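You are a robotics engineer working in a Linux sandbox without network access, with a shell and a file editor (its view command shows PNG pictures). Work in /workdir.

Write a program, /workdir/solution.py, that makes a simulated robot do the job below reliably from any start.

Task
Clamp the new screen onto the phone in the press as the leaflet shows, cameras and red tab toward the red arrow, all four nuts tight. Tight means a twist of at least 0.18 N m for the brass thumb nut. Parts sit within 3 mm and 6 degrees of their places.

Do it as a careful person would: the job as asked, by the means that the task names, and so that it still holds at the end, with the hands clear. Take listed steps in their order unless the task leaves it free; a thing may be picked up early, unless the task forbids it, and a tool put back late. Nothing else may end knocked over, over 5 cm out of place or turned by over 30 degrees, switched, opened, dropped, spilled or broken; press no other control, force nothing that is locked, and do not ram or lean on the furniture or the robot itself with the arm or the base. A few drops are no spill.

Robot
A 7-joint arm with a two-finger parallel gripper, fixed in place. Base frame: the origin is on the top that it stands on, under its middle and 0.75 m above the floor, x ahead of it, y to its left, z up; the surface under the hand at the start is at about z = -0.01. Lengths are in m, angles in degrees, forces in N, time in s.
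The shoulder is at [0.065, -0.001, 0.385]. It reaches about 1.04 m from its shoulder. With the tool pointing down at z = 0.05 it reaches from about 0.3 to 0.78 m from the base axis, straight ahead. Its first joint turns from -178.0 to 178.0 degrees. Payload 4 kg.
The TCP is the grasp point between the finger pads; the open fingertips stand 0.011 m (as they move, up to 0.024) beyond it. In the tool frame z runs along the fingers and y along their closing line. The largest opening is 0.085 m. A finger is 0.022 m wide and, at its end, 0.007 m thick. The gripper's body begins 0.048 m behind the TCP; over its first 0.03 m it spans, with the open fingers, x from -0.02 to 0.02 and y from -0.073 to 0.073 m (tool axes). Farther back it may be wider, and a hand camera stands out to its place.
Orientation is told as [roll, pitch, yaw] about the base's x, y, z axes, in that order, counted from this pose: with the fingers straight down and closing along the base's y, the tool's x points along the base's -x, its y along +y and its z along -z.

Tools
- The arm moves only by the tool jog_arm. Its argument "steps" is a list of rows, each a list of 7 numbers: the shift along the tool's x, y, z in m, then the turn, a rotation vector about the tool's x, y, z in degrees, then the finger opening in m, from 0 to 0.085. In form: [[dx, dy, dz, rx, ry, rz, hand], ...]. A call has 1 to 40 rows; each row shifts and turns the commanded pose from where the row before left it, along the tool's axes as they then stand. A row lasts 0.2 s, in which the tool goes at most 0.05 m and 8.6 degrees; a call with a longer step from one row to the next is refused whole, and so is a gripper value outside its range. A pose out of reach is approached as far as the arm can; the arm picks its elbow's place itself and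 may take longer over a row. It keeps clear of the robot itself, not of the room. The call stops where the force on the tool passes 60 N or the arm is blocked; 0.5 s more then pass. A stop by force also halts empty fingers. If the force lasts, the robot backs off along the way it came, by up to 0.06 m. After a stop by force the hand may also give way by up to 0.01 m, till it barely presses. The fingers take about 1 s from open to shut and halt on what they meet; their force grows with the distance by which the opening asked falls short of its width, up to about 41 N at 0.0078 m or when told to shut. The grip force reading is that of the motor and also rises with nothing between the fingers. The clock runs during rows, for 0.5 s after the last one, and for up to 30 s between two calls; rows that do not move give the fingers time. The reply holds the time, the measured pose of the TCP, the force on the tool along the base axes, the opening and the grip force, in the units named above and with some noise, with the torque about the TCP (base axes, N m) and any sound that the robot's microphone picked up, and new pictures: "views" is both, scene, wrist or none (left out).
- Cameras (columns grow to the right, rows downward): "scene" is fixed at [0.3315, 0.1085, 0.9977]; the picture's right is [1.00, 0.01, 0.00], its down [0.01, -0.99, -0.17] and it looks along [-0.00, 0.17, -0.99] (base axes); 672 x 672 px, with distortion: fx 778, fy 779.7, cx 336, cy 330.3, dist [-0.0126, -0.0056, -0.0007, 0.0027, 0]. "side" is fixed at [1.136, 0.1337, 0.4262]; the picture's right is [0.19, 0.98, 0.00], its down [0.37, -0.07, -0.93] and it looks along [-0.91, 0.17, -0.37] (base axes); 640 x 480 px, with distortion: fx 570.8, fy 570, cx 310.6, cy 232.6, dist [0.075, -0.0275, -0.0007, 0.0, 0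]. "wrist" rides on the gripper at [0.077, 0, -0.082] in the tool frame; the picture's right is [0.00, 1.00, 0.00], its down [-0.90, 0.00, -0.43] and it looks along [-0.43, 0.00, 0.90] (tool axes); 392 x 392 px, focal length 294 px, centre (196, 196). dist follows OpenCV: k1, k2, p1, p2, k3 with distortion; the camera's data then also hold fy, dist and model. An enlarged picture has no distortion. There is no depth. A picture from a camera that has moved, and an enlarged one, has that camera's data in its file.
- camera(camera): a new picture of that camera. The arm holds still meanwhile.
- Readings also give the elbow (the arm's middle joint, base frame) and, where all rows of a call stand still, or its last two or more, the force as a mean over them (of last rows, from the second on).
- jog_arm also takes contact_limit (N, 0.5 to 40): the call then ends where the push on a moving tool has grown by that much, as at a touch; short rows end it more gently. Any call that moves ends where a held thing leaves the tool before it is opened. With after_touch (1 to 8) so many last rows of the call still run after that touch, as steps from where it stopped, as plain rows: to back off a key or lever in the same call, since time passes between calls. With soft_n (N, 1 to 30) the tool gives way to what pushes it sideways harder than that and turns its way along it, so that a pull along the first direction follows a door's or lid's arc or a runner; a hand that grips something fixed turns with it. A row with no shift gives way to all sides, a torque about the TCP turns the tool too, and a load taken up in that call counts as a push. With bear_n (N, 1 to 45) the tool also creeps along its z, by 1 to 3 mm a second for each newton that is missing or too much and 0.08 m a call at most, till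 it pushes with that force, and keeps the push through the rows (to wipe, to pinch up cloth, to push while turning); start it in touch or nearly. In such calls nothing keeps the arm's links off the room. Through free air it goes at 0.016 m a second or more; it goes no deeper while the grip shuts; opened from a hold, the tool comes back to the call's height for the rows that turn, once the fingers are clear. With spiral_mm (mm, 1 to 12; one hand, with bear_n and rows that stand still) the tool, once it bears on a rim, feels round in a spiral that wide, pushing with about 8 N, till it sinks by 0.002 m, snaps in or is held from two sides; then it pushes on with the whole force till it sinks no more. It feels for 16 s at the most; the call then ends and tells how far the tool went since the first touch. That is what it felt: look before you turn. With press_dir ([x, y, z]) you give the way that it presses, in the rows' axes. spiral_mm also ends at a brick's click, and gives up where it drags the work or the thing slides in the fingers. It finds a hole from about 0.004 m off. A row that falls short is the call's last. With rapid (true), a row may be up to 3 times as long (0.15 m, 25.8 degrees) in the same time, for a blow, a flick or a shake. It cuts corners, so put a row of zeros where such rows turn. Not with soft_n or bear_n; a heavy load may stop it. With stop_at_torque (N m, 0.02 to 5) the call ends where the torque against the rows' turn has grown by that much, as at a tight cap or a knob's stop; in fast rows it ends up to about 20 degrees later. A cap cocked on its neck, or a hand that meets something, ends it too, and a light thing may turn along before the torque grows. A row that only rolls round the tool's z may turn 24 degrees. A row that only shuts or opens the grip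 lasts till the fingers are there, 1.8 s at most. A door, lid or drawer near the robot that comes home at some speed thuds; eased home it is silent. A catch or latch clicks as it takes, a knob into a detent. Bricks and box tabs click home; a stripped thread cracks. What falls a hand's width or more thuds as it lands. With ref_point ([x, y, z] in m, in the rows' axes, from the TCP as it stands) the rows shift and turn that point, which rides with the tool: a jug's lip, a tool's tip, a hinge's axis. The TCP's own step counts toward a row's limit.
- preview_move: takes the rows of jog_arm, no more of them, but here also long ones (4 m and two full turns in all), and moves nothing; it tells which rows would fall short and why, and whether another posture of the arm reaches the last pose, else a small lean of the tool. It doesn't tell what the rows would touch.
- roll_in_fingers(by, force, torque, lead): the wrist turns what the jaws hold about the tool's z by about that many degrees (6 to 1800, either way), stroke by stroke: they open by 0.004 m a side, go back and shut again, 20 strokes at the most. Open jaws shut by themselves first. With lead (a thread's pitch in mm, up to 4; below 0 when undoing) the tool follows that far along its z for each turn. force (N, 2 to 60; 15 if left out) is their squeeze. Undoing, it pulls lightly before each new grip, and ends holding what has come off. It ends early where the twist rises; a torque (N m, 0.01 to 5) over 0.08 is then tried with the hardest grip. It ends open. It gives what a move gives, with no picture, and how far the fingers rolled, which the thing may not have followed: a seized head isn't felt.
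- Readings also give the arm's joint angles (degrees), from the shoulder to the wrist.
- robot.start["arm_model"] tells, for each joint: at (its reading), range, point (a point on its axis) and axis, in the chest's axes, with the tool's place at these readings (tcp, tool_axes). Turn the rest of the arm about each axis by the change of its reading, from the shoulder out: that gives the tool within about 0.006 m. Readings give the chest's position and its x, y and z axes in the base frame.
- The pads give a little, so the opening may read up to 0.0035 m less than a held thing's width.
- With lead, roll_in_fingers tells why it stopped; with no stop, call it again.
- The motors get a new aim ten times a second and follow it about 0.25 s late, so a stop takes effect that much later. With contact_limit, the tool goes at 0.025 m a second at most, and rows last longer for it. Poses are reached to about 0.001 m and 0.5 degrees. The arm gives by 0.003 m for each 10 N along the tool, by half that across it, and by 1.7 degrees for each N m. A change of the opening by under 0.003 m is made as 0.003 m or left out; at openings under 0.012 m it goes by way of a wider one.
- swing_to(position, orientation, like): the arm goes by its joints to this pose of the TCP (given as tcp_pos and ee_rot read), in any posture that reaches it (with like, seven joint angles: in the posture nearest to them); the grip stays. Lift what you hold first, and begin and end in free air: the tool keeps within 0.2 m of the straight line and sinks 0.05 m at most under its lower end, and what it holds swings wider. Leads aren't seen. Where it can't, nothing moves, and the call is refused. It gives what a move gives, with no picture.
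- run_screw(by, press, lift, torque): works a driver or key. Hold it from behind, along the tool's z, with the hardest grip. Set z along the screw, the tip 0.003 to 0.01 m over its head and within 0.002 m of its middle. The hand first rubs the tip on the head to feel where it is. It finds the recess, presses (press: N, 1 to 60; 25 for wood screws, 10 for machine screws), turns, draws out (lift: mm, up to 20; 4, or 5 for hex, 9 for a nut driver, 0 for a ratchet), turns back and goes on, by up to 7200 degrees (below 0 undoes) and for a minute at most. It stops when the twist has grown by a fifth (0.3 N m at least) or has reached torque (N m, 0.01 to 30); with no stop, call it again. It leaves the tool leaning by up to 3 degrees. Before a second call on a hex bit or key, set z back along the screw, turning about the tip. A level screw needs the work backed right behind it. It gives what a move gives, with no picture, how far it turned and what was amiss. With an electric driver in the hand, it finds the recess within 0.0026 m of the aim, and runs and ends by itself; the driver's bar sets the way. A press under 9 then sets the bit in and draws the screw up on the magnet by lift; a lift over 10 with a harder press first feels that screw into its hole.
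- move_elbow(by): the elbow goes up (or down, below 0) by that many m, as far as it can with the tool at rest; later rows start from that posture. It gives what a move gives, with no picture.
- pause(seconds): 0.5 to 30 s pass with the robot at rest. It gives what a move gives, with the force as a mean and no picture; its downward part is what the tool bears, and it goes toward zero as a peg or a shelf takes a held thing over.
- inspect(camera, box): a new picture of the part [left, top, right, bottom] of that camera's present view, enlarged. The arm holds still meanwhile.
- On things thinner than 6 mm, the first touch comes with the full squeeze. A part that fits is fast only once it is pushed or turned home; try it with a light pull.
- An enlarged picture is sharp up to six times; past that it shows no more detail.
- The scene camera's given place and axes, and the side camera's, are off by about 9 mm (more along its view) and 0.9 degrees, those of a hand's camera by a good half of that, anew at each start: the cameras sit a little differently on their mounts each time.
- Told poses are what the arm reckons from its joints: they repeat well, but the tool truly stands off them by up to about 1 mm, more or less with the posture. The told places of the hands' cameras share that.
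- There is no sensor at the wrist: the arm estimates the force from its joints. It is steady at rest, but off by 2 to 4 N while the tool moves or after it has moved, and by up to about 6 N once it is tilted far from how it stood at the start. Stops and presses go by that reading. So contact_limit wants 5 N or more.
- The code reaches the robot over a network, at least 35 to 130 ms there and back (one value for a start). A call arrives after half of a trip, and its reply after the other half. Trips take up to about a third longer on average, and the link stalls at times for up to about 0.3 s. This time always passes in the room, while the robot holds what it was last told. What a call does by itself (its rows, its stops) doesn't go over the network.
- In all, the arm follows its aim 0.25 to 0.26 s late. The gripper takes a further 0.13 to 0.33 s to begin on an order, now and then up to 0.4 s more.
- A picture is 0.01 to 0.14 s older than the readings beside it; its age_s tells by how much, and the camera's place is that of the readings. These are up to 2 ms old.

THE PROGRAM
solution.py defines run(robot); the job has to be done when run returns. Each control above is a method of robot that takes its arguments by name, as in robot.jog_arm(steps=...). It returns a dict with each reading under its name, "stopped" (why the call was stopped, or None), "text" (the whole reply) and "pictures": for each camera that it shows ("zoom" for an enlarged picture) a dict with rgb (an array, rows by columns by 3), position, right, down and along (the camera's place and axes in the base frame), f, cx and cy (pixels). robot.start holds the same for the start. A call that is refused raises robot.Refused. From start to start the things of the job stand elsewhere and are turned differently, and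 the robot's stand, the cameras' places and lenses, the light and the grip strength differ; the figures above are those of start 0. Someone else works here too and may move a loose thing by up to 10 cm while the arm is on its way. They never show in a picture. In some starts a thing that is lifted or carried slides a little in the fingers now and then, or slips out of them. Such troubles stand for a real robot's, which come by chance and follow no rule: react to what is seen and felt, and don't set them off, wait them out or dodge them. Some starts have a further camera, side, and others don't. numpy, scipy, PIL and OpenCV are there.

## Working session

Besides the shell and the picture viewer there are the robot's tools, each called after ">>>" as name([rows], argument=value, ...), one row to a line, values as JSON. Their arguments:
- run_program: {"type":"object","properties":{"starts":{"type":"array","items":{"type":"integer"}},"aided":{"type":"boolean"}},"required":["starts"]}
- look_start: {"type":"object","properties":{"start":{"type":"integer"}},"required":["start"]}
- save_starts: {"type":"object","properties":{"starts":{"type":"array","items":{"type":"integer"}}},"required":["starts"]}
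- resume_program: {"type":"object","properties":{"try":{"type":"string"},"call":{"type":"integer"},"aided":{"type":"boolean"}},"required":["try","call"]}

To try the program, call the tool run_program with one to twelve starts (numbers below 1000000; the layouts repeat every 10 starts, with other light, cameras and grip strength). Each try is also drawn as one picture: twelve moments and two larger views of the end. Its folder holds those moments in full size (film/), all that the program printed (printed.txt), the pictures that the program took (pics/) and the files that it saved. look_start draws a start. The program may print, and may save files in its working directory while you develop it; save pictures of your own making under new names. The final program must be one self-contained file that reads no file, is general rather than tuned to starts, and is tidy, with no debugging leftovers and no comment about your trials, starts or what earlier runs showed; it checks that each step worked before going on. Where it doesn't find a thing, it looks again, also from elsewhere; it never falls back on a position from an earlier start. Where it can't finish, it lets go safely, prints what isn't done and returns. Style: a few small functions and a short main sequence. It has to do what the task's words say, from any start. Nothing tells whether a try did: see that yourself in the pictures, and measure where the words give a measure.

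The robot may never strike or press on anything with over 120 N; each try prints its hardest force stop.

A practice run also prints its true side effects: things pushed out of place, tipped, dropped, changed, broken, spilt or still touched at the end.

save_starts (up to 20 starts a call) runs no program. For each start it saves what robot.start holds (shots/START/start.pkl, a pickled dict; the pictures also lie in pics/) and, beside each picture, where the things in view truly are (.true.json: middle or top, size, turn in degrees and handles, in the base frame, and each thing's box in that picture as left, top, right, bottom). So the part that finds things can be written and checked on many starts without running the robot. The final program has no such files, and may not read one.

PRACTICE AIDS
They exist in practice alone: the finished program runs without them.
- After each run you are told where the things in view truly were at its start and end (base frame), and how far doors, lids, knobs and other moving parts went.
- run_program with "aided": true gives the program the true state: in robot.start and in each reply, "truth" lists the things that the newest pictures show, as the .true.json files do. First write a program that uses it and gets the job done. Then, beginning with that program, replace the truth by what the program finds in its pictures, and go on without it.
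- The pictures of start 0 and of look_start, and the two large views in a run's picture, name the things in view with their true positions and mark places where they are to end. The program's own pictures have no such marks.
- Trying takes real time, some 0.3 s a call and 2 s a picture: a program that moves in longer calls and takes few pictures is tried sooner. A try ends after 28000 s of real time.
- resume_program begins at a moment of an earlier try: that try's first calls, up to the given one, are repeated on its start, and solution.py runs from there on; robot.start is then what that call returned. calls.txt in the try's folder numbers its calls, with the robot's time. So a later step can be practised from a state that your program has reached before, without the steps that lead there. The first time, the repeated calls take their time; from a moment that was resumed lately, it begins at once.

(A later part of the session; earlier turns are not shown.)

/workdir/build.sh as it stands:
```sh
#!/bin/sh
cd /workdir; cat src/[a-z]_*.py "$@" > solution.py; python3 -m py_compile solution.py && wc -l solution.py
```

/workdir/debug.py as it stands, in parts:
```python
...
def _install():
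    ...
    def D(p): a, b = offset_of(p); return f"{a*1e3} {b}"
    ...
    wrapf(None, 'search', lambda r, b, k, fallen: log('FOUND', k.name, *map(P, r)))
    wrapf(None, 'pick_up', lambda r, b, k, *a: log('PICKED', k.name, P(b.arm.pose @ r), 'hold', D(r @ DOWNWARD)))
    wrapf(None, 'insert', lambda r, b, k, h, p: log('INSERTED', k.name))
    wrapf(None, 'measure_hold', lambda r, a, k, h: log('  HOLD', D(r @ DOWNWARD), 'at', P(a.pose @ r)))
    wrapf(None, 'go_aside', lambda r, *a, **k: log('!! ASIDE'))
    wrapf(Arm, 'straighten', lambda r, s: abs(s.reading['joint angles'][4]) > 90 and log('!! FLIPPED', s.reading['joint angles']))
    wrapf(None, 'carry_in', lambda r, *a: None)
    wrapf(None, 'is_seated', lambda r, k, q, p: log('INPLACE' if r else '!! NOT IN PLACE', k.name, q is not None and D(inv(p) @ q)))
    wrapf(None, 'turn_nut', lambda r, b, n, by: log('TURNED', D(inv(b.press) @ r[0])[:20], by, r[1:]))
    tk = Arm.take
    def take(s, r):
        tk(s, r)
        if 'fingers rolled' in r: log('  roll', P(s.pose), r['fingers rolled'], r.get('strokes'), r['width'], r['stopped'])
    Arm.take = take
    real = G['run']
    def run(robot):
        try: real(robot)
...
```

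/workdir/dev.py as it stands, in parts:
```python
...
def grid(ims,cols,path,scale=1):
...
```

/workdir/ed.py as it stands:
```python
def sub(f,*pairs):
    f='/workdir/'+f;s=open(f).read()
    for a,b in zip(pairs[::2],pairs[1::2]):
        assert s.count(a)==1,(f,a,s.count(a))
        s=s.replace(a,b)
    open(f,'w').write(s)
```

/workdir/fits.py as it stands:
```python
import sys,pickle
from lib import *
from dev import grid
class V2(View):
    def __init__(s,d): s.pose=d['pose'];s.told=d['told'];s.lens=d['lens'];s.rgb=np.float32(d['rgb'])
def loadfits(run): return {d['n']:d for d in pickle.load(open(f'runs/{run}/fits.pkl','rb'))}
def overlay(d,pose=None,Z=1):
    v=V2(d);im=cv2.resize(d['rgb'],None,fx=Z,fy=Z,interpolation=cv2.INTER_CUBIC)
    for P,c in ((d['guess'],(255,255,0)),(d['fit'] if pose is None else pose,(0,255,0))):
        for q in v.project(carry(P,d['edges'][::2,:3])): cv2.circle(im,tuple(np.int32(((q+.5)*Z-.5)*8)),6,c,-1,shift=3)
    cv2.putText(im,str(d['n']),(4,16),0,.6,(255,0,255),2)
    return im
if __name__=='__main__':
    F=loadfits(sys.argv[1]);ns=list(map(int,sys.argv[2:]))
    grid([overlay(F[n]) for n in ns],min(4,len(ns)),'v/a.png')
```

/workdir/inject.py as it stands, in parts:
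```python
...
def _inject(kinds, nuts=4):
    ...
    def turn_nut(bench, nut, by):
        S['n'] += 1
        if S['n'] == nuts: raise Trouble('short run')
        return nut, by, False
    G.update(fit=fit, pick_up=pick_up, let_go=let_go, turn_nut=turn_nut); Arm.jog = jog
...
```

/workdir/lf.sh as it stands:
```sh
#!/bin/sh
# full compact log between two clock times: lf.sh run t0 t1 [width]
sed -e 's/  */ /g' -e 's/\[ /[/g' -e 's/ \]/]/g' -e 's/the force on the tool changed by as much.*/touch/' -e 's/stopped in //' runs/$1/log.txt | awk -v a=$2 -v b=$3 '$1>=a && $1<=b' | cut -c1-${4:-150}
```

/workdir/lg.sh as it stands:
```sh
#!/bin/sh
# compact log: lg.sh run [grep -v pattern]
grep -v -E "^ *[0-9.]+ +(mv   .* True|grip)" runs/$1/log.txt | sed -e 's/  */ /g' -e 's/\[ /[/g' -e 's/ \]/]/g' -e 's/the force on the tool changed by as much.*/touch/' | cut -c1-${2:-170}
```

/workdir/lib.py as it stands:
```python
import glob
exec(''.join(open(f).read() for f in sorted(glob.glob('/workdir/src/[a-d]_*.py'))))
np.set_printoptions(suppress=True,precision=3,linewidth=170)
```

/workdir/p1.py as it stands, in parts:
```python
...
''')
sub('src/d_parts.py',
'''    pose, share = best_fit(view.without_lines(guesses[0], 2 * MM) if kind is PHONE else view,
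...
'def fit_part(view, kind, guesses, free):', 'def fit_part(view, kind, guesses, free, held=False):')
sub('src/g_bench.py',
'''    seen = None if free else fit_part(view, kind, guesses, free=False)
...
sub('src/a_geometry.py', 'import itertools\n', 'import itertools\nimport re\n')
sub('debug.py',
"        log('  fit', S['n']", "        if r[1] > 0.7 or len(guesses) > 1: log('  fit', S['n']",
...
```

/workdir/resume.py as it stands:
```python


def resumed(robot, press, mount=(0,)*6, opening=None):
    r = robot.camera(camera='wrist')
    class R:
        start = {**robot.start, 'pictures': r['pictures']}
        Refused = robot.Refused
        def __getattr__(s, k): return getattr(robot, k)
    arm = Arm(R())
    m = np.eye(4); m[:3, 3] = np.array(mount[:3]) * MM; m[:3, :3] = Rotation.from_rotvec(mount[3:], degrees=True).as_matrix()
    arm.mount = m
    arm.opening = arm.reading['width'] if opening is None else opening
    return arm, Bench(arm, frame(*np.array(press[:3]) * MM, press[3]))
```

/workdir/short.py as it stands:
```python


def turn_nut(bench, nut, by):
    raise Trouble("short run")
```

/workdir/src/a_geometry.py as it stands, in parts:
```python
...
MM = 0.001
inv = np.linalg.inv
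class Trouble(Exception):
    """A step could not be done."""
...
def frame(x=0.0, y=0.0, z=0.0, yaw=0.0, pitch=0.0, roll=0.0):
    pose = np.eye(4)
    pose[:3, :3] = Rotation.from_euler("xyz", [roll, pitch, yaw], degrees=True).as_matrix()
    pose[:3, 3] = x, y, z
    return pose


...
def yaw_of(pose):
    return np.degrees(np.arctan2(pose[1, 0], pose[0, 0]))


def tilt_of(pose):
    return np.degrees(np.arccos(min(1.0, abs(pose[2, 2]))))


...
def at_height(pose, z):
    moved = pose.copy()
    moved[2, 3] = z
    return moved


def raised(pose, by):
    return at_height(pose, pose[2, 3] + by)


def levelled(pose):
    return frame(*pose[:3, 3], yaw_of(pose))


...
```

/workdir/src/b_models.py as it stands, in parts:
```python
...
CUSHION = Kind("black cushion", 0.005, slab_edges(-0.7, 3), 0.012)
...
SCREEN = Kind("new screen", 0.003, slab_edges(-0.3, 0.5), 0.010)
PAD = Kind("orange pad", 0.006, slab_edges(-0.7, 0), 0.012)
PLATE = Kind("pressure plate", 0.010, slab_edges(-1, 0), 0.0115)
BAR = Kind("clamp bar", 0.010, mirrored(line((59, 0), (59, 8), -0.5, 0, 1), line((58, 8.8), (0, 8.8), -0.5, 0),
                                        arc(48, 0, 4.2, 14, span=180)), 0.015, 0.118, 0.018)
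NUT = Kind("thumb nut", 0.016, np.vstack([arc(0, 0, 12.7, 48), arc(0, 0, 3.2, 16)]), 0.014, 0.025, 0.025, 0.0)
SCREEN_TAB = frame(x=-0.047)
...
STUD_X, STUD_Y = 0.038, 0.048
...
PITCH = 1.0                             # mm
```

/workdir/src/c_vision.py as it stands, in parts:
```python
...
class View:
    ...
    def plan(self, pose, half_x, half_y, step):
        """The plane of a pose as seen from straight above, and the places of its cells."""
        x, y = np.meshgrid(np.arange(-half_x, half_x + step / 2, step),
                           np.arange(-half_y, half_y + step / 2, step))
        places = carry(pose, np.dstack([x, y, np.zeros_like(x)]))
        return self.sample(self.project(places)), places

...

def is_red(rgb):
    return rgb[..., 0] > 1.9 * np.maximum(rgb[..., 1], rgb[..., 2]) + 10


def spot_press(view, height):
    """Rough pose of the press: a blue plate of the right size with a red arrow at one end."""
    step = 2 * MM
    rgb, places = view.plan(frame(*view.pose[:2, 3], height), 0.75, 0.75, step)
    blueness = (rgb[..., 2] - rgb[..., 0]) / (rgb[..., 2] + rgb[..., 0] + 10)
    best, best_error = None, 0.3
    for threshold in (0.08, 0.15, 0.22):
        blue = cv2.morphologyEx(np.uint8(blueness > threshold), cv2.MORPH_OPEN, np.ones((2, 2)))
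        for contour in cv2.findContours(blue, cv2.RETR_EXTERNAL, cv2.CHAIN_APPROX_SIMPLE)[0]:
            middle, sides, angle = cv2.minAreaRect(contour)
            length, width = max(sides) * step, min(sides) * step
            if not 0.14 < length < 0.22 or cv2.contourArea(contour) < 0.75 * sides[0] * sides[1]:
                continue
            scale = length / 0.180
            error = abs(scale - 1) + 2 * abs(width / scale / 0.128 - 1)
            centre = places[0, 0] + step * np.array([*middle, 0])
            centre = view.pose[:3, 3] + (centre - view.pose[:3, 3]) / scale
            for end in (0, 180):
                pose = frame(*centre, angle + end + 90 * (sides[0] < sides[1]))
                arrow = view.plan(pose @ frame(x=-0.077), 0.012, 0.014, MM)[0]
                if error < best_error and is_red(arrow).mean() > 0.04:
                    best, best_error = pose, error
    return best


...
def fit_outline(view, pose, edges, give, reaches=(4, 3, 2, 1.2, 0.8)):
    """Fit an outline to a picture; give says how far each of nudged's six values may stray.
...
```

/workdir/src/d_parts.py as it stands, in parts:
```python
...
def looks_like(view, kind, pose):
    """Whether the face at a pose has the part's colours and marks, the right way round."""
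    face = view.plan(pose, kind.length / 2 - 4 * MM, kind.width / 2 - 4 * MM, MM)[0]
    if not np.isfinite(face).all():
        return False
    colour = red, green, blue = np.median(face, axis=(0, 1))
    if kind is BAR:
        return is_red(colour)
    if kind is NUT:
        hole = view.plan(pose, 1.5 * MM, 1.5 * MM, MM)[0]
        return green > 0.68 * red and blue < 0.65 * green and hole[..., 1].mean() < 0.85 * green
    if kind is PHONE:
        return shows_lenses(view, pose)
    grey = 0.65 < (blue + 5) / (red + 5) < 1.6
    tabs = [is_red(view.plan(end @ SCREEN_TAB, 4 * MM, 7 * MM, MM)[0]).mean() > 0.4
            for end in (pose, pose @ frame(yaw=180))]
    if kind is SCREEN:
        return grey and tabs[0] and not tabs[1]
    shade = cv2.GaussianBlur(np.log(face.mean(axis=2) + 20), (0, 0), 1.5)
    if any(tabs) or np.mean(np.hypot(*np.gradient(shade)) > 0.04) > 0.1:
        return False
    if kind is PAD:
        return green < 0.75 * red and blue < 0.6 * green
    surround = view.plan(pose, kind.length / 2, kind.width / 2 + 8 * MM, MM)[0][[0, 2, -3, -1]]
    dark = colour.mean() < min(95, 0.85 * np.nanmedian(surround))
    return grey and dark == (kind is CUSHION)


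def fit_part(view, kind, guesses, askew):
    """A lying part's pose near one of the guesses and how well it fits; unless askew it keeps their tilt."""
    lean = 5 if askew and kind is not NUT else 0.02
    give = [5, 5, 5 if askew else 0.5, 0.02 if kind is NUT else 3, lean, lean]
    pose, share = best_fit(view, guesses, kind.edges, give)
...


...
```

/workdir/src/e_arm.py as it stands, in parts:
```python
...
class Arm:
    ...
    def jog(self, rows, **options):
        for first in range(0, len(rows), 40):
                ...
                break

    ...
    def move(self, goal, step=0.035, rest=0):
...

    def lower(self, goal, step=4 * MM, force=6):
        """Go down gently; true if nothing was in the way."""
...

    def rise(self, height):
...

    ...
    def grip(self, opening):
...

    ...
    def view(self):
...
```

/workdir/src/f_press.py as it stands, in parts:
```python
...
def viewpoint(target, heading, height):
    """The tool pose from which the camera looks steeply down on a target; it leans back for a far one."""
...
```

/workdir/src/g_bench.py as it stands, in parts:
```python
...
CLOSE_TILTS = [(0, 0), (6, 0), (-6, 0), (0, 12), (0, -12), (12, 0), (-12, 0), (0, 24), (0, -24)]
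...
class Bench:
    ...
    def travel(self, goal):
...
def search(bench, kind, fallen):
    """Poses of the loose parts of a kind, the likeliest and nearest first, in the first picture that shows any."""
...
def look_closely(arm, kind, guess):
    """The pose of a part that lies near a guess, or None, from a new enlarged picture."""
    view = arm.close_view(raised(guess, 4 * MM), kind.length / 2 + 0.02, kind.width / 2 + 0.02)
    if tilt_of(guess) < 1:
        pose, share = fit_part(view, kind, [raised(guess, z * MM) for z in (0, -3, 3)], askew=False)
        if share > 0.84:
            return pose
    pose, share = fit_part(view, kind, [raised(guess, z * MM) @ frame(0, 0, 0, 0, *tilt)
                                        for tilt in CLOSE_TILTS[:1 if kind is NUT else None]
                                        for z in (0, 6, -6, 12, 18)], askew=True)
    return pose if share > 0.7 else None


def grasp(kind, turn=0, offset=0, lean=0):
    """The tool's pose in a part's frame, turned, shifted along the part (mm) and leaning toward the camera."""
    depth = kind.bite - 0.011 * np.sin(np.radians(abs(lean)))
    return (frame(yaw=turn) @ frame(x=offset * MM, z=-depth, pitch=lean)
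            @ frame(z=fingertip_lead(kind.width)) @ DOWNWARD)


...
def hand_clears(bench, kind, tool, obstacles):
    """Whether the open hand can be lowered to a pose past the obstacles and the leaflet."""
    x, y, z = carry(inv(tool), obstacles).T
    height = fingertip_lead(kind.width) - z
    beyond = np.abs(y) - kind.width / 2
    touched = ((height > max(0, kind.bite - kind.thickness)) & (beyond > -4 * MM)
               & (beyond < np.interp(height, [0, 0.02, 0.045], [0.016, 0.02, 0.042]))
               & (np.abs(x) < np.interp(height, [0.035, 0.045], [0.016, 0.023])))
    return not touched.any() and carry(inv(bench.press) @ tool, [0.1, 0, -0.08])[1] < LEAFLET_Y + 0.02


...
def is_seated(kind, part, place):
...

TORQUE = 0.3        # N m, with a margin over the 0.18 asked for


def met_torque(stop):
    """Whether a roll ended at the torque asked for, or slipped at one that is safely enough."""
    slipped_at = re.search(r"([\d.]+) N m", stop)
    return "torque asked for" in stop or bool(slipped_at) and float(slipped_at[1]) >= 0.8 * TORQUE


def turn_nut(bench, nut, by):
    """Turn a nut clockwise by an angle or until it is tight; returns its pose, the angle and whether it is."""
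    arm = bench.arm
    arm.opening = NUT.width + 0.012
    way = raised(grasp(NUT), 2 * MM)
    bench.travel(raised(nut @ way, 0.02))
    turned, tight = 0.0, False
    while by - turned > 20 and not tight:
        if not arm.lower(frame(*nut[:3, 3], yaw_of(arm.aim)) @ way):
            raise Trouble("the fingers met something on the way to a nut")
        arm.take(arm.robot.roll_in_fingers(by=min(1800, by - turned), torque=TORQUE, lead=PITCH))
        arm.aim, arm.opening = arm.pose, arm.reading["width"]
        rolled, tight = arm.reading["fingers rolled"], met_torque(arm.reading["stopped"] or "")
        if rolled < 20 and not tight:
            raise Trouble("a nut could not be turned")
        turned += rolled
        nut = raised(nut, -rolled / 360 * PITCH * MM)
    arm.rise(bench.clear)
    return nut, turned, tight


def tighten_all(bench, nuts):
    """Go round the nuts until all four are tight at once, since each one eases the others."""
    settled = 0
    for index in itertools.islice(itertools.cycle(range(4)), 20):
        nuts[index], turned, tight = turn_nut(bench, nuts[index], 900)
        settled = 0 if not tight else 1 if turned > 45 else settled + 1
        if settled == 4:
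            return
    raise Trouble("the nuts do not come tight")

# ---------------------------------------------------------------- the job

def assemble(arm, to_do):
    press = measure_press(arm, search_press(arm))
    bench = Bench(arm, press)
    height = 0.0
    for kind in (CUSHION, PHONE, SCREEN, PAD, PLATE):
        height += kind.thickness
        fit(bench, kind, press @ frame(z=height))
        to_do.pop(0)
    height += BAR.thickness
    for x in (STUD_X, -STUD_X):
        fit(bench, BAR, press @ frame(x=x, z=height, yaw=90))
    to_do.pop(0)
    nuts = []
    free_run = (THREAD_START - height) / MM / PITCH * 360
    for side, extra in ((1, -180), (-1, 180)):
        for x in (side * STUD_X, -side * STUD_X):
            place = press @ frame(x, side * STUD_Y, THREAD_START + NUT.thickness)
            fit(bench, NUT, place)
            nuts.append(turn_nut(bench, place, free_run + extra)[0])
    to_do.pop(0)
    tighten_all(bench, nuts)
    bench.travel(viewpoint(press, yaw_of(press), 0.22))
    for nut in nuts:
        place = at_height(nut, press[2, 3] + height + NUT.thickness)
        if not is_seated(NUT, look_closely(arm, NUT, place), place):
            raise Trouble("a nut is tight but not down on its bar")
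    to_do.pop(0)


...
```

View /workdir/v/a.png

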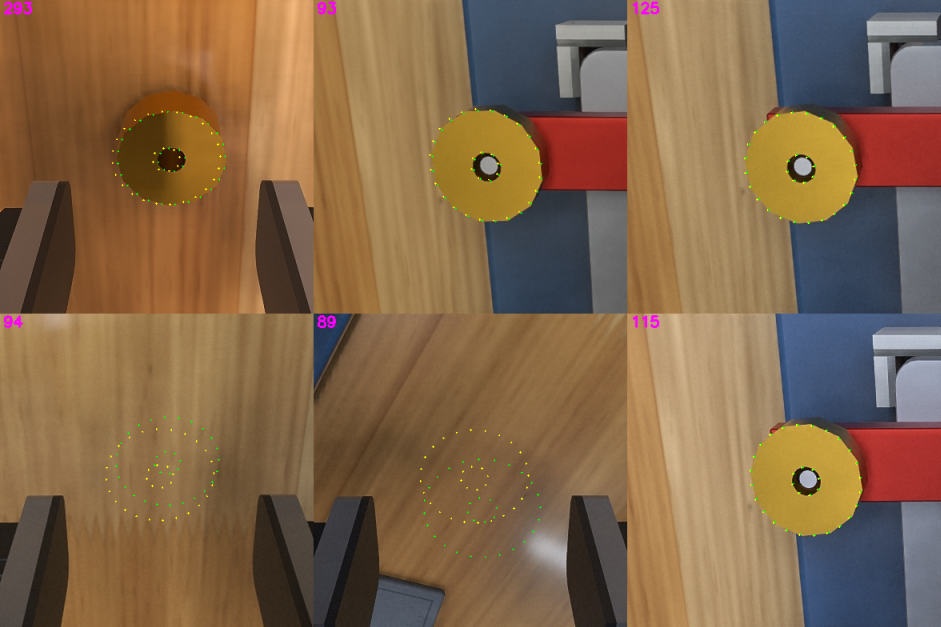

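```bash
cd /workdir && awk '$2>1046 && $2<1052' runs/021_start16/calls.txt; grep PRESS runs/021_start16/log.txt; cat > exp.py <<'EOF'


def run(robot):
    import re
    arm, bench = resumed(robot, PRESS_, MOUNT_)
    def yaws():
        r = robot.camera(camera='scene')
        T = [t for t in r['truth'] if 'nut' in t['name']] if isinstance(r['truth'], list) else r['truth']
        return sorted((round(t['centre'][0], 2), round(t['centre'][1], 2), t['yaw']) for t in T)
    nuts = [bench.press @ frame(x * STUD_X, y * STUD_Y, 0.057) for x, y in ((1, 1), (-1, 1), (-1, -1), (1, -1))]
    way = raised(grasp(NUT), 2 * MM)
    for rnd in range(3):
      for nut in nuts:
        arm.opening = NUT.width + 0.012
        start = nut @ frame(yaw=60) @ way
        bench.travel(raised(start, 0.02))
        arm.lower(start)
        out = []
        for stroke in range(8):
            arm.move(start, rest=2)
            arm.grip(0)
            arm.jog([[0.0] * 7] * 3); t0 = arm.reading['ft_torque'][2]; y0 = yaw_of(arm.pose)
            arm.jog([[0, 0, 0.001 * 4 / 360, 0, 0, 4, 0]] * 30, stop_at_torque=0.25)
            t1 = arm.reading['ft_torque'][2]; st = bool(arm.reading['stopped']); y1 = yaw_of(arm.pose)
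            arm.jog([[0.0] * 7] * 3); t2 = arm.reading['ft_torque'][2]
            out.append((round(y0 - y1), st, t0, t1, t2))
            arm.aim = arm.pose
            arm.grip(NUT.width + 0.012)
            if st: break
        arm.rise(bench.clear)
        arm.move(viewpoint(bench.press @ frame(x=-0.2), 0, 0.2))
        print(rnd, out, [y[2] for y in yaws()], flush=True)
EOF
python3 - <<'EOF'
import re
log=open('/workdir/runs/021_start16/log.txt').read()
m=re.search(r'PRESS \((.*?),(.*?),(.*?) y(.*?) t.*\) \[(.*)\] \[(.*)\]',log)
open('/workdir/cfg.py','w').write(f"\nPRESS_={tuple(map(float,m.groups()[:4]))}\nMOUNT_={tuple(map(float,(m[5]+' '+m[6]).split()))}\n")
EOF
cat > cfg.sh <<'EOF'
#!/bin/sh
python3 - "$1" <<'E2'
import re,sys
log=open(f'/workdir/runs/{sys.argv[1]}/log.txt').read()
m=re.search(r'PRESS \((.*?),(.*?),(.*?) y(.*?) t.*\) \[(.*)\] \[(.*)\]',log)
open('/workdir/cfg.py','w').write(f"\nPRESS_={tuple(map(float,m.groups()[:4]))}\nMOUNT_={tuple(map(float,(m[5]+' '+m[6]).split()))}\n")
E2
EOF
chmod +x cfg.sh; ./build.sh resume.py cfg.py exp.py
```

```text
328 1047.3 s roll_in_fingers
329 1048.5 s jog_arm
330 1050.0 s jog_arm
331 1051.0 s jog_arm
  45.4 PRESS (345.2,350.3,5.7 y-0.07 t0.00) [-0.7 -1.9 -4.9] [ 0.2 -0.   0.5]
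1092 solution.py
```

>>> resume_program(try="021_start16", call=329, aided=true)

```text
start 16: the program ran to its end; ended at 1361 s after 175 calls; force stops 0; side effects: none; picture: runs/022_start16/film.png
truly, at the start (base frame, m): black rubber cushion middle [0.12, 0.431, 0.003], turned 9.0 degrees; screenless phone middle [0.134, 0.34, 0.004], turned 9.0 degrees; new screen middle [0.147, 0.253, 0.002], turned 9.0 degrees; orange silicone pad middle [0.566, 0.229, 0.003], turned 8.0 degrees; pressure plate middle [0.554, 0.317, 0.005], turned 8.0 degrees; red clamp bar middle [0.543, 0.396, 0.005], turned 8.0 degrees; red clamp bar middle [0.535, 0.449, 0.005], turned 8.0 degrees; brass thumb nut middle [0.301, 0.151, -0.002], turned 125.0 degrees; brass thumb nut middle [0.411, 0.457, -0.002], turned -74.0 degrees; brass thumb nut middle [0.326, 0.222, -0.002], turned -63.0 degrees; brass thumb nut middle [0.419, 0.199, -0.002], turned 46.0 degrees; grey press parts mat middle [0.552, 0.332, -0.005], turned 8.0 degrees; sleeved phone middle [0.748, 0.228, -0.001], turned 90.0 degrees
truly, at the end (base frame, m): black rubber cushion middle [0.345, 0.35, 0.008], turned 0.0 degrees; screenless phone middle [0.345, 0.35, 0.014], turned 0.0 degrees; new screen middle [0.345, 0.35, 0.019], turned 0.0 degrees; orange silicone pad middle [0.345, 0.35, 0.023], turned 0.0 degrees; pressure plate middle [0.345, 0.35, 0.031], turned 0.0 degrees; red clamp bar middle [0.383, 0.35, 0.041], turned 90.0 degrees; red clamp bar middle [0.308, 0.351, 0.041], turned 90.0 degrees; brass thumb nut middle [0.307, 0.302, 0.054], turned 28.0 degrees; brass thumb nut middle [0.383, 0.302, 0.054], turned 149.0 degrees; brass thumb nut middle [0.307, 0.398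, 0.054], turned 1.0 degrees; brass thumb nut middle [0.383, 0.398, 0.054], turned 68.0 degrees; grey phone mat middle [0.133, 0.342, -0.005], turned 9.0 degrees; screen press leaflet middle [0.332, 0.615, 0.123], turned -2.0 degrees; screen box middle [-0.18, 0.425, 0.015], turned -4.0 degrees
0 [(120, False, 0.11, 0.17, 0.16), (120, False, 0.09, 0.12, 0.11), (105, True, 0.08, 0.11, 0.14)] [112.0, 22.0, -84.0, 156.0]
0 [(120, False, 0.14, 0.14, 0.15), (120, False, 0.09, 0.1, 0.1), (23, True, -0.07, 0.2, 0.19)] [112.0, 120.0, -84.0, 156.0]
0 [(19, True, 0.04, -0.05, 0.02)] [108.0, 120.0, -84.0, 156.0]
0 [(53, True, 0.17, 0.19, 0.28)] [108.0, 120.0, -137.0, 156.0]
1 [(20, True, 0.05, 0.02, 0.07)] [108.0, 120.0, -137.0, 152.0]
1 [(7, True, -0.05, 0.05, 0.07)] [108.0, 120.0, -137.0, 152.0]
1 [(70, True, 0.17, 0.14, 0.22)] [58.0, 120.0, -137.0, 152.0]
1 [(72, True, 0.25, 0.25, 0.27)] [58.0, 120.0, 149.0, 152.0]
2 [(105, True, 0.21, 0.0, 0.04)] [58.0, 120.0, 149.0, 68.0]
2 [(120, False, 0.18, 0.13, 0.1), (3, True, -0.01, 0.11, 0.13)] [58.0, 1.0, 149.0, 68.0]
2 [(55, True, 0.1, -0.02, 0.06)] [28.0, 1.0, 149.0, 68.0]
2 [(11, True, 0.1, -0.04, 0.06)] [28.0, 1.0, 149.0, 68.0]
```

```bash
cd /workdir && cat > exp.py <<'EOF'


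def run(robot):
    arm, bench = resumed(robot, PRESS_, MOUNT_)
    def yaws():
        arm.move(viewpoint(bench.press @ frame(x=-0.2), yaw_of(bench.press), 0.2))
        T = [t for t in robot.camera(camera='scene')['truth'] if 'nut' in t['name']]
        return np.array([min(T, key=lambda t: np.hypot(*(n[:2, 3] - t['centre'][:2])))['yaw'] for n in nuts])
    nuts = [bench.press @ frame(x * STUD_X, y * STUD_Y, 0.057) for x, y in ((1, 1), (-1, 1), (-1, -1), (1, -1))]
    way = raised(grasp(NUT), 2 * MM)
    last = yaws()
    for rnd in range(5):
      for i, nut in enumerate(nuts):
        arm.opening = NUT.width + 0.012
        bench.travel(raised(nut @ way, 0.02))
        arm.lower(nut @ way)
        r = robot.roll_in_fingers(by=500 if rnd == 0 else 300, torque=0.3, lead=1.0, force=FORCE)
        arm.take(r); arm.aim, arm.opening = arm.pose, r['width']
        arm.rise(bench.clear)
        now = yaws()
        print(rnd, i, r['fingers rolled'], r.get('strokes'), (r['stopped'] or '')[-32:], 'real', (last - now) % 360, flush=True)
        last = now
    print(r['text'][-600:])
FORCE = 60
EOF
./build.sh resume.py cfg.py exp.py
```

```text
1084 solution.py
```

>>> resume_program(try="021_start16", call=329, aided=true)

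```text
start 16: the program ran to its end; ended at 1816 s after 143 calls; force stops 0; side effects: none; picture: runs/023_start16/film.png
truly, at the start (base frame, m): black rubber cushion middle [0.12, 0.431, 0.003], turned 9.0 degrees; screenless phone middle [0.134, 0.34, 0.004], turned 9.0 degrees; new screen middle [0.147, 0.253, 0.002], turned 9.0 degrees; orange silicone pad middle [0.566, 0.229, 0.003], turned 8.0 degrees; pressure plate middle [0.554, 0.317, 0.005], turned 8.0 degrees; red clamp bar middle [0.543, 0.396, 0.005], turned 8.0 degrees; red clamp bar middle [0.535, 0.449, 0.005], turned 8.0 degrees; brass thumb nut middle [0.301, 0.151, -0.002], turned 125.0 degrees; brass thumb nut middle [0.411, 0.457, -0.002], turned -74.0 degrees; brass thumb nut middle [0.326, 0.222, -0.002], turned -63.0 degrees; brass thumb nut middle [0.419, 0.199, -0.002], turned 46.0 degrees; grey press parts mat middle [0.552, 0.332, -0.005], turned 8.0 degrees; sleeved phone middle [0.748, 0.228, -0.001], turned 90.0 degrees
truly, at the end (base frame, m): black rubber cushion middle [0.345, 0.35, 0.008], turned 0.0 degrees; screenless phone middle [0.345, 0.35, 0.014], turned 0.0 degrees; orange silicone pad middle [0.345, 0.35, 0.023], turned 0.0 degrees; pressure plate middle [0.345, 0.35, 0.031], turned 0.0 degrees; red clamp bar middle [0.383, 0.35, 0.041], turned 90.0 degrees; red clamp bar middle [0.307, 0.351, 0.041], turned 90.0 degrees; brass thumb nut middle [0.307, 0.302, 0.054], turned -68.0 degrees; brass thumb nut middle [0.383, 0.302, 0.054], turned 88.0 degrees; brass thumb nut middle [0.307, 0.398, 0.054], turned -122.0 degrees; brass thumb nut middle [0.383, 0.398, 0.054], turned 31.0 degrees; grey phone mat middle [0.133, 0.342, -0.005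], turned 9.0 degrees; screen press leaflet middle [0.332, 0.615, 0.123], turned -2.0 degrees; screen box middle [-0.18, 0.425, 0.015], turned -4.0 degrees
0 0 483.0 5 ist rose to the torque asked for real [107.   0.   0.   0.]
0 1 476.0 5 ist rose to the torque asked for real [  0. 139.   0.   0.]
0 2 99.0 2 ist rose to the torque asked for real [ 0.  0. 90.  0.]
0 3 105.0 3 ist rose to the torque asked for real [  0.   0.   0. 108.]
1 0 47.0 2 ist rose to the torque asked for real [0. 0. 0. 0.]
1 1 300.0 4  real [0. 1. 0. 0.]
1 2 42.0 2 ist rose to the torque asked for real [ 0.  0. 44.  0.]
1 3 300.0 5  real [ 0.  0.  0. 49.]
2 0 54.0 2 ist rose to the torque asked for real [0. 0. 0. 0.]
2 1 163.0 5 ist rose to the torque asked for real [0. 1. 0. 0.]
2 2 41.0 2 ist rose to the torque asked for real [ 0.  0. 33.  0.]
2 3 300.0 3  real [ 0.  0.  0. 13.]
3 0 49.0 2 ist rose to the torque asked for real [0. 0. 0. 0.]
3 1 300.0 4  real [0. 1. 0. 0.]
3 2 46.0 2 ist rose to the torque asked for real [ 0.  0. 10.  0.]
3 3 210.0 7 ist rose to the torque asked for real [ 0.  0.  0. 17.]
4 0 48.0 2 ist rose to the torque asked for real [0. 0. 0. 0.]
4 1 163.0 5 ist rose to the torque asked for real [0. 2. 0. 0.]
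4 2 236.0 4 ist rose to the torque asked for real [0. 0. 3. 0.]
4 3 210.0 5 ist rose to the torque asked for real [0. 0. 0. 1.]
clock: 1812.8
tcp_pos: [0.3829, 0.3015, 0.0744]
ee_rot: [-0.1, 0.2, -160.7]
wrist_force: [-0.7, 0.7, -2.4]
mean force: [-0.78, 0.64, -2.45]
ft_torque: [-0.11, 0.18, 0.07]
width: 0.0397
gripper_force: 0.0
joint angles: [43.5, 47.3, 0.8, 108.0, -1.5, 24.4, -22.2]
elbow: [0.288, 0.209, 0.6698]
chest position: [0.0001, 0.0001, 0.3847]
chest axes: [[1.0, 0.0, 0.0], [0.0, 1.0, 0.0], [0.0, 0.0, 1.0]]
fingers rolled: 210.0
strokes: 5
stopped: the twist at the wrist rose to the torque asked for
```

```bash
cd /workdir && cat > t29.py <<'EOF'
from fits import *
import glob,re,sys
K=(CUSHION,SCREEN,PAD,PLATE,BAR,NUT)
R={k:[] for k in K}
for f in sorted(glob.glob('runs/0[12]*/fits.pkl')):
    run=f.split('/')[1]
    if int(run[:3])<17: continue
    seen=set()
    for n,d in loadfits(run).items():
        k=[k for k in K if k.edges.shape==d['edges'].shape and np.allclose(k.edges,d['edges'],equal_nan=True)]
        if not k or d['give'][0]==3: continue
        k=k[0];v=V2(d);key=(k.name,*np.round(d['fit'][:2,3],2),*np.round(d['told'][:3,3],3))
        if key in seen: continue
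        seen.add(key)
        sh=fit_outline(v,d['fit'],k.edges,[1,1,1,1,1,1],(0.8,))[1]
        if sh<0.88: continue
        face=v.plan(d['fit'],k.length/2-4*MM,k.width/2-4*MM,MM)[0]
        if not np.isfinite(face).all(): continue
        c=np.median(face,axis=(0,1));hole=v.plan(d['fit'],1.5*MM,1.5*MM,MM)[0].mean((0,1))
        shade=cv2.GaussianBlur(np.log(face.mean(axis=2)+20),(0,0),1.5)
        sur=np.nanmedian(v.plan(d['fit'],k.length/2,k.width/2+8*MM,MM)[0][[0,2,-3,-1]])
        tab=v.plan(d['fit']@SCREEN_TAB,4*MM,7*MM,MM)[0];tab=np.median(tab[...,0]/(np.maximum(tab[...,1],tab[...,2])+5))
        R[k].append([*c,c[1]/c[0],c[2]/c[1],(c[2]+5)/(c[0]+5),np.linalg.norm(hole-c)/np.linalg.norm(c),np.mean(np.hypot(*np.gradient(shade))>.04),c.mean()/sur,tab])
np.set_printoptions(precision=2)
print('r g b g/r b/g b/r hole rough rel tab')
for k in K:
    A=np.array(R[k]);print(k.name,len(A));print('  min',A.min(0));print('  p3 ',np.percentile(A,3,0));print('  p97',np.percentile(A,97,0));print('  max',A.max(0))
EOF
python3 t29.py
```

```text
r g b g/r b/g b/r hole rough rel tab
black cushion 55
  min [26.27 26.9  27.23  0.89  0.98  0.88  0.    0.    0.45  0.7 ]
  p3  [27.68 29.16 30.17  0.9   0.98  0.89  0.    0.    0.46  0.71]
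  p97 [89.   80.34 79.6   1.11  1.15  1.21  0.09  0.02  0.65  1.04]
  max [89.07 80.4  80.93  1.13  1.16  1.23  0.1   0.02  0.65  1.04]
new screen 42
  min [17.79 18.5  19.3   0.88  0.99  0.89  0.21  0.14  0.3   2.1 ]
  p3  [18.08 19.58 21.84  0.88  1.    0.89  0.3   0.14  0.3   2.15]
  p97 [41.67 37.97 41.63  1.13  1.19  1.26  1.31  0.26  0.43  3.7 ]
  max [43.   38.29 42.43  1.17  1.21  1.33  1.71  0.29  0.43  3.84]
orange pad 36
  min [117.98  68.17  24.85   0.54   0.36   0.23   0.     0.     1.07   1.42]
  p3  [118.81  69.41  28.     0.54   0.39   0.23   0.     0.     1.12   1.47]
  p97 [245.73 141.9   63.61   0.65   0.47   0.32   0.09   0.     1.55   1.79]
  max [254.91 152.19  65.45   0.68   0.47   0.33   0.11   0.     1.56   1.8 ]
pressure plate 47
  min [61.89 63.89 64.98  0.9   0.97  0.88  0.    0.    0.98  0.8 ]
  p3  [63.81 65.96 66.9   0.91  0.97  0.89  0.    0.    1.02  0.81]
  p97 [254.92 245.62 240.36   1.1    1.11   1.18   0.19   0.04   2.01   1.06]
  max [254.93 248.   243.84   1.11   1.12   1.2    0.27   0.04   2.02   1.06]
clamp bar 60
  min [58.37 11.61  7.77  0.2   0.67  0.2   0.    0.17  0.52  1.66]
  p3  [64.94 13.79  9.99  0.21  0.72  0.21  0.    0.18  0.53  1.79]
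  p97 [254.56 120.1  116.7    0.5    0.98   0.5    0.6    0.33   1.24   3.55]
  max [254.76 127.88 126.     0.51   0.99   0.51   0.61   0.34   1.28   3.6 ]
thumb nut 144
  min [46.57 32.32  5.91  0.66  0.16  0.18  0.16  0.    0.38   nan]
  p3  [51.34 36.31  7.05  0.67  0.19  0.2   0.22  0.11  0.43   nan]
  p97 [254.81 238.6  129.86   0.95   0.56   0.53   0.79   0.53   1.27    nan]
  max [254.96 245.93 165.47   1.02   0.67   0.7    0.8    0.57   1.8     nan]
```

```bash
cd /workdir && ./lg.sh 021_start19 135 | awk '$1>205 && $1<300' | grep -v ' fit ' | head -40
```

```text
 207.4 mv L (584.2,-415.5,27.4 y-60.08 t0.00) True [-0.2 0.2 0.2] [-0.1 -0.3 -0.2] [-36 73 6 48 -7 58 -17] [-0.3 0.6 0.8] 0.0316 
 209.6 PICKED clamp bar (584.0,-415.6,19.5 y119.60 t0.22) hold [0.2 -0. 9.4] [0. -0. 180.]
 214.7 HOLD [1.2 0. 9.1] [0.7 -0. 180.] at (449.2,-305.1,96.9 y-135.15 t0.57)
 220.4 mv L (447.1,-306.3,64.3 y45.06 t0.46) False [-0.4 0.7 -6.1] [-0. 0.2 -0.1] [-48 53 -17 96 25 34 62] [-0.5 0.6 2.1] 0.0181 stoppe
 220.4 HOLD [1.2 -0.2 8.6] [1.5 0. 179.8] at (448.1,-306.2,61.7 y-134.64 t0.69)
 220.4 INSERTED clamp bar
 225.5 !! NOT IN PLACE clamp bar [-1.1 0. 3.] [7. 5.7 -0.2]
 246.1 mv L (425.8,-327.8,68.9 y-134.69 t25.00) False [0.1 -0.7 -2.2] [0.1 -0.1 0.1] [-50 55 10 95 -48 47 -38] [0.4 1.1 3.] 0.0308 stop
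 248.4 PICKED clamp bar (446.8,-305.9,58.0 y45.16 t0.13) hold [-21.4 -0. 25.7] [39. -0. 175.7]
 248.4 HOLD [-21.8 0.3 27.] [39.3 0. 175.6] at (447.2,-305.1,56.9 y45.23 t0.17)
 248.4 no reach (596.7,-440.0,29.9 y-60.15 t25.24) 34
 257.9 !! ASIDE
 257.9 !! carry_in the clamp bar could not be taken by its middle
 259.9 mv L (568.6,-388.7,-0.4 y119.89 t25.32) False [-15.7 0.5 -33.4] [0.1 -0.2 -0.1] [-4 70 47 91 -83 27 -146] [1.5 1. 1.5] 0.0181 st
 263.6 !! NOT IN PLACE clamp bar False
 273.4 FOUND clamp bar (632.5,-389.0,16.6 y120.15 t5.10)
```

```bash
cd /workdir && ./lf.sh 021_start19 220 249 135 | head -24; python3 - <<'EOF'
from fits import *
import re
from dev import grid
run='021_start19';F=loadfits(run);log=open(f'runs/{run}/log.txt').read()
ns=[int(n) for t,n in re.findall(r'([\d.]+) +fit (\d+) ',log) if 225<float(t)<245]
grid([overlay(F[n]) for n in ns[:4]],4,'v/a.png')
EOF
```

```text
 220.4 mv L (447.1,-306.3,64.3 y45.06 t0.46) False [-0.4 0.7 -6.1] [-0. 0.2 -0.1] [-48 53 -17 96 25 34 62] [-0.5 0.6 2.1] 0.0181 row 12
 220.4 fit 49 (448.1,-306.2,61.7 y-134.64 t0.69) d [-0. -0.2 0.5] [0. 0.5 0.1] share 0.78
 220.4 HOLD [1.2 -0.2 8.6] [1.5 0. 179.8] at (448.1,-306.2,61.7 y-134.64 t0.69)
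 220.4 INSERTED clamp bar
 223.2 grip 0.026999999999999996 0.0267 0.5
 224.4 mv (447.2,-306.6,129.6 y45.10 t0.41) True [-0.6 -0.5 0.2] [-0. 0.1 -0.1] [-50 46 -19 95 22 41 64] [0.9 -0.1 0.9] 0.0267 
 225.5 mv (448.0,-305.5,129.6 y45.13 t0.00) True [0.1 0.1 0.3] [0. 0.2 -0.2] [-51 47 -20 95 22 41 65] [0.5 -0.1 1.1] 0.0267 
 225.5 fit 50 (447.2,-306.2,56.5 y45.19 t0.00) d [-1.1 0.1 -0.1] [0. -0. 0.1] share 0.81
 225.5 fit 51 (447.2,-306.3,59.7 y45.28 t8.99) d [-1.1 0. 3.] [7. 5.7 -0.2] share 0.86
 225.5 !! NOT IN PLACE clamp bar [-1.1 0. 3.] [7. 5.7 -0.2]
 233.8 mv (452.7,-308.5,129.6 y-135.33 t6.98) True [0. 0.2 0.7] [0.1 -0.1 0.1] [-21 51 29 87 -27 55 -75] [0.4 0.3 1.5] 0.0308 
 234.9 mv (452.7,-308.5,104.6 y-135.33 t6.98) True [0.8 0.4 0.2] [0. -0.1 0.1] [-21 53 28 88 -29 52 -74] [1.1 1.2 1.9] 0.0308 
 234.9 fit 52 (448.4,-304.9,56.3 y45.24 t2.94) d [2.1 -0.2 -3.2] [-4. -5.6 0.4] share 0.88
 238.1 mv (452.5,-308.6,129.6 y-135.35 t6.96) True [-0.5 0. 0.1] [0.1 0. -0.] [-21 51 29 87 -27 55 -74] [0. 0.8 0.3] 0.0308 
 239.7 mv (428.8,-328.0,129.6 y-136.12 t25.04) True [0.1 0.6 -0.4] [0. 0. 0.2] [-47 50 14 92 -43 56 -47] [1.1 1.9 0.6] 0.0308 
 240.8 mv (428.8,-328.0,103.0 y-136.12 t25.04) True [0.6 -0.5 0.2] [0. 0. 0.2] [-48 53 13 92 -44 54 -45] [0. 0.4 0.9] 0.0308 
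 240.8 fit 53 (447.1,-306.3,57.9 y45.31 t1.69) d [-1.8 0. 1.6] [-4.5 0.6 0.1] share 0.93
 244.1 mv (425.8,-327.8,88.6 y-134.69 t25.00) True [-0.2 0.3 0.5] [-0.1 0.2 0.2] [-49 53 11 95 -47 48 -40] [0.9 0.4 0.9] 0.0308 
 246.1 mv L (425.8,-327.8,68.9 y-134.69 t25.00) False [0.1 -0.7 -2.2] [0.1 -0.1 0.1] [-50 55 10 95 -48 47 -38] [0.4 1.1 3.] 0.0308 row 
 247.0 mv (425.8,-327.8,72.1 y-134.69 t25.00) True [-0.3 0.5 0.3] [0.1 -0.1 0.] [-50 55 10 95 -48 47 -38] [0.9 1. 1.5] 0.0308 
 248.4 grip 0 0.0181 36.4
 248.4 PICKED clamp bar (446.8,-305.9,58.0 y45.16 t0.13) hold [-21.4 -0. 25.7] [39. -0. 175.7]
 248.4 fit 54 (447.2,-305.1,56.9 y45.23 t0.17) d [0.9 0.3 -1.1] [-0. 0.2 0.1] share 0.91
 248.4 HOLD [-21.8 0.3 27.] [39.3 0. 175.6] at (447.2,-305.1,56.9 y45.23 t0.17)
```

View /workdir/v/a.png

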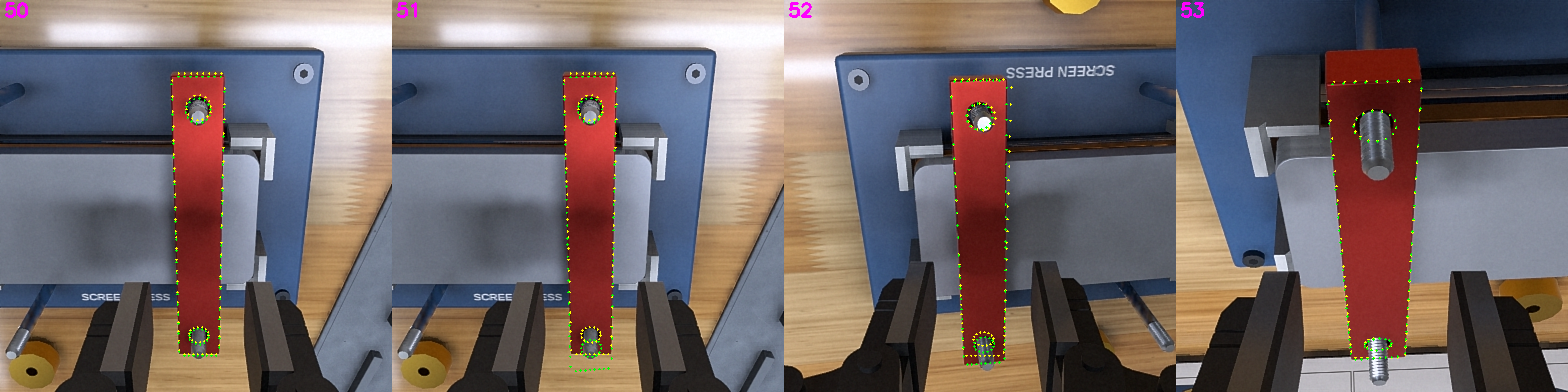

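```bash
cd /workdir && python3 - <<'EOF'
from ed import sub
sub('src/c_vision.py',
'''def is_red(rgb):
    return rgb[..., 0] > 1.9 * np.maximum(rgb[..., 1], rgb[..., 2]) + 10
''','''def is_red(rgb, ratio=1.5):
    red, green, blue = np.moveaxis(rgb, -1, 0)
    return (red > ratio * np.maximum(green, blue) + 10) & (blue + 5 > 0.6 * green)
''','is_red(arrow).mean()','is_red(arrow, 1.9).mean()')
sub('src/d_parts.py',
'''        hole = view.plan(pose, 1.5 * MM, 1.5 * MM, MM)[0]
        return green > 0.68 * red and blue < 0.65 * green and hole[..., 1].mean() < 0.85 * green
''','''        hole = view.plan(pose, 1.5 * MM, 1.5 * MM, MM)[0] - colour
        return green > 0.58 * red and blue < 0.75 * green and np.abs(hole).mean() > 0.13 * colour.mean()
''','green < 0.75 * red and blue < 0.6 * green','green < 0.8 * red and blue < 0.6 * green',
'dark = colour.mean() < min(95, 0.85','dark = colour.mean() < min(120, 0.82')
s=open('src/g_bench.py').read()
a=s.index('    if tilt_of(guess) < 1:'); b=s.index('def grasp(')
s=s[:a]+'''    level, level_share = fit_part(view, kind, [raised(levelled(guess), z * MM) for z in (0, -3, 3)], askew=False)
    if level_share > 0.85:
        return level
    pose, share = fit_part(view, kind, [raised(guess, z * MM) @ frame(0, 0, 0, 0, *tilt)
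                                        for tilt in CLOSE_TILTS[:1 if kind is NUT else None]
                                        for z in (0, 6, -6, 12, 18)], askew=True)
    if level_share > max(0.75, share - 0.08):
        return level
    return pose if share > 0.7 else None


'''+s[b:]
a=s.index('TORQUE = 0.3'); b=s.index('# ---------------------------------------------------------------- the job')
s=s[:a]+'''TORQUE = 0.3        # N m, with a margin over the 0.18 asked for


def met_torque(stop):
    """Whether a roll ended at the torque asked for, or slipped at one that is safely enough."""
    slipped_at = re.search(r"([\\d.]+) N m", stop)
    return "torque asked for" in stop or bool(slipped_at) and float(slipped_at[1]) >= 0.22


def turn_nut(bench, nut, by, squeeze):
    """Turn the nut at a pose clockwise by an angle or until it is tight; true if it is."""
    arm = bench.arm
    arm.opening = NUT.width + 0.012
    way = raised(grasp(NUT), 2 * MM)
    bench.travel(raised(nut @ way, 0.02))
    turned, stop = 0.0, ""
    while by - turned > 20 and not stop:
        if not arm.lower(raised(frame(*nut[:3, 3], yaw_of(arm.aim)), -turned / 360 * PITCH * MM) @ way):
            raise Trouble("the fingers met something on the way to a nut")
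        arm.take(arm.robot.roll_in_fingers(by=min(1800, by - turned), force=squeeze, torque=TORQUE, lead=PITCH))
        arm.aim, arm.opening = arm.pose, arm.reading["width"]
        turned, stop = turned + max(20, arm.reading["fingers rolled"]), arm.reading["stopped"] or ""
    arm.rise(bench.clear)
    return met_torque(stop)


def tighten_all(bench, nuts):
    """Go round the nuts at least three times, since each one eases the others, till all have been tight twice."""
    times_tight = np.zeros(len(nuts))
    for lap in range(7):
        times_tight += [turn_nut(bench, nut, 300 if times else 700, squeeze=60)
                        for nut, times in zip(nuts, times_tight)]
        if lap >= 2 and times_tight.min() >= 2:
            return
    raise Trouble("the nuts do not come tight")


'''+s[b:]
open('src/g_bench.py','w').write(s)
sub('src/g_bench.py',
'height > max(0, kind.bite - kind.thickness)','height > kind.bite - kind.thickness + 2.5 * MM',
'''            nuts.append(turn_nut(bench, place, free_run + extra)[0])
''','''            turn_nut(bench, place, free_run + extra, squeeze=15)
            nuts.append(at_height(place, press[2, 3] + height + NUT.thickness))
''',
'''    for nut in nuts:
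        place = at_height(nut, press[2, 3] + height + NUT.thickness)
        if not is_seated(NUT, look_closely(arm, NUT, place), place):
            raise Trouble("a nut is tight but not down on its bar")
''','''    if not all(is_seated(NUT, look_closely(arm, NUT, nut), nut) for nut in nuts):
        raise Trouble("a nut is tight but not down on its bar")
''')
sub('debug.py',"lambda r, b, n, by: log('TURNED', D(inv(b.press) @ r[0])[:20], by, r[1:])","lambda r, b, n, by, squeeze: log('TURNED', D(inv(b.press) @ n)[:20], round(by), r)")
sub('inject.py',"def turn_nut(bench, nut, by):","def turn_nut(bench, nut, by, squeeze):","return nut, by, False","return False")
sub('short.py',"nut, by)","nut, by, squeeze)")
EOF
./build.sh debug.py inject.py
```

```text
1137 solution.py
```

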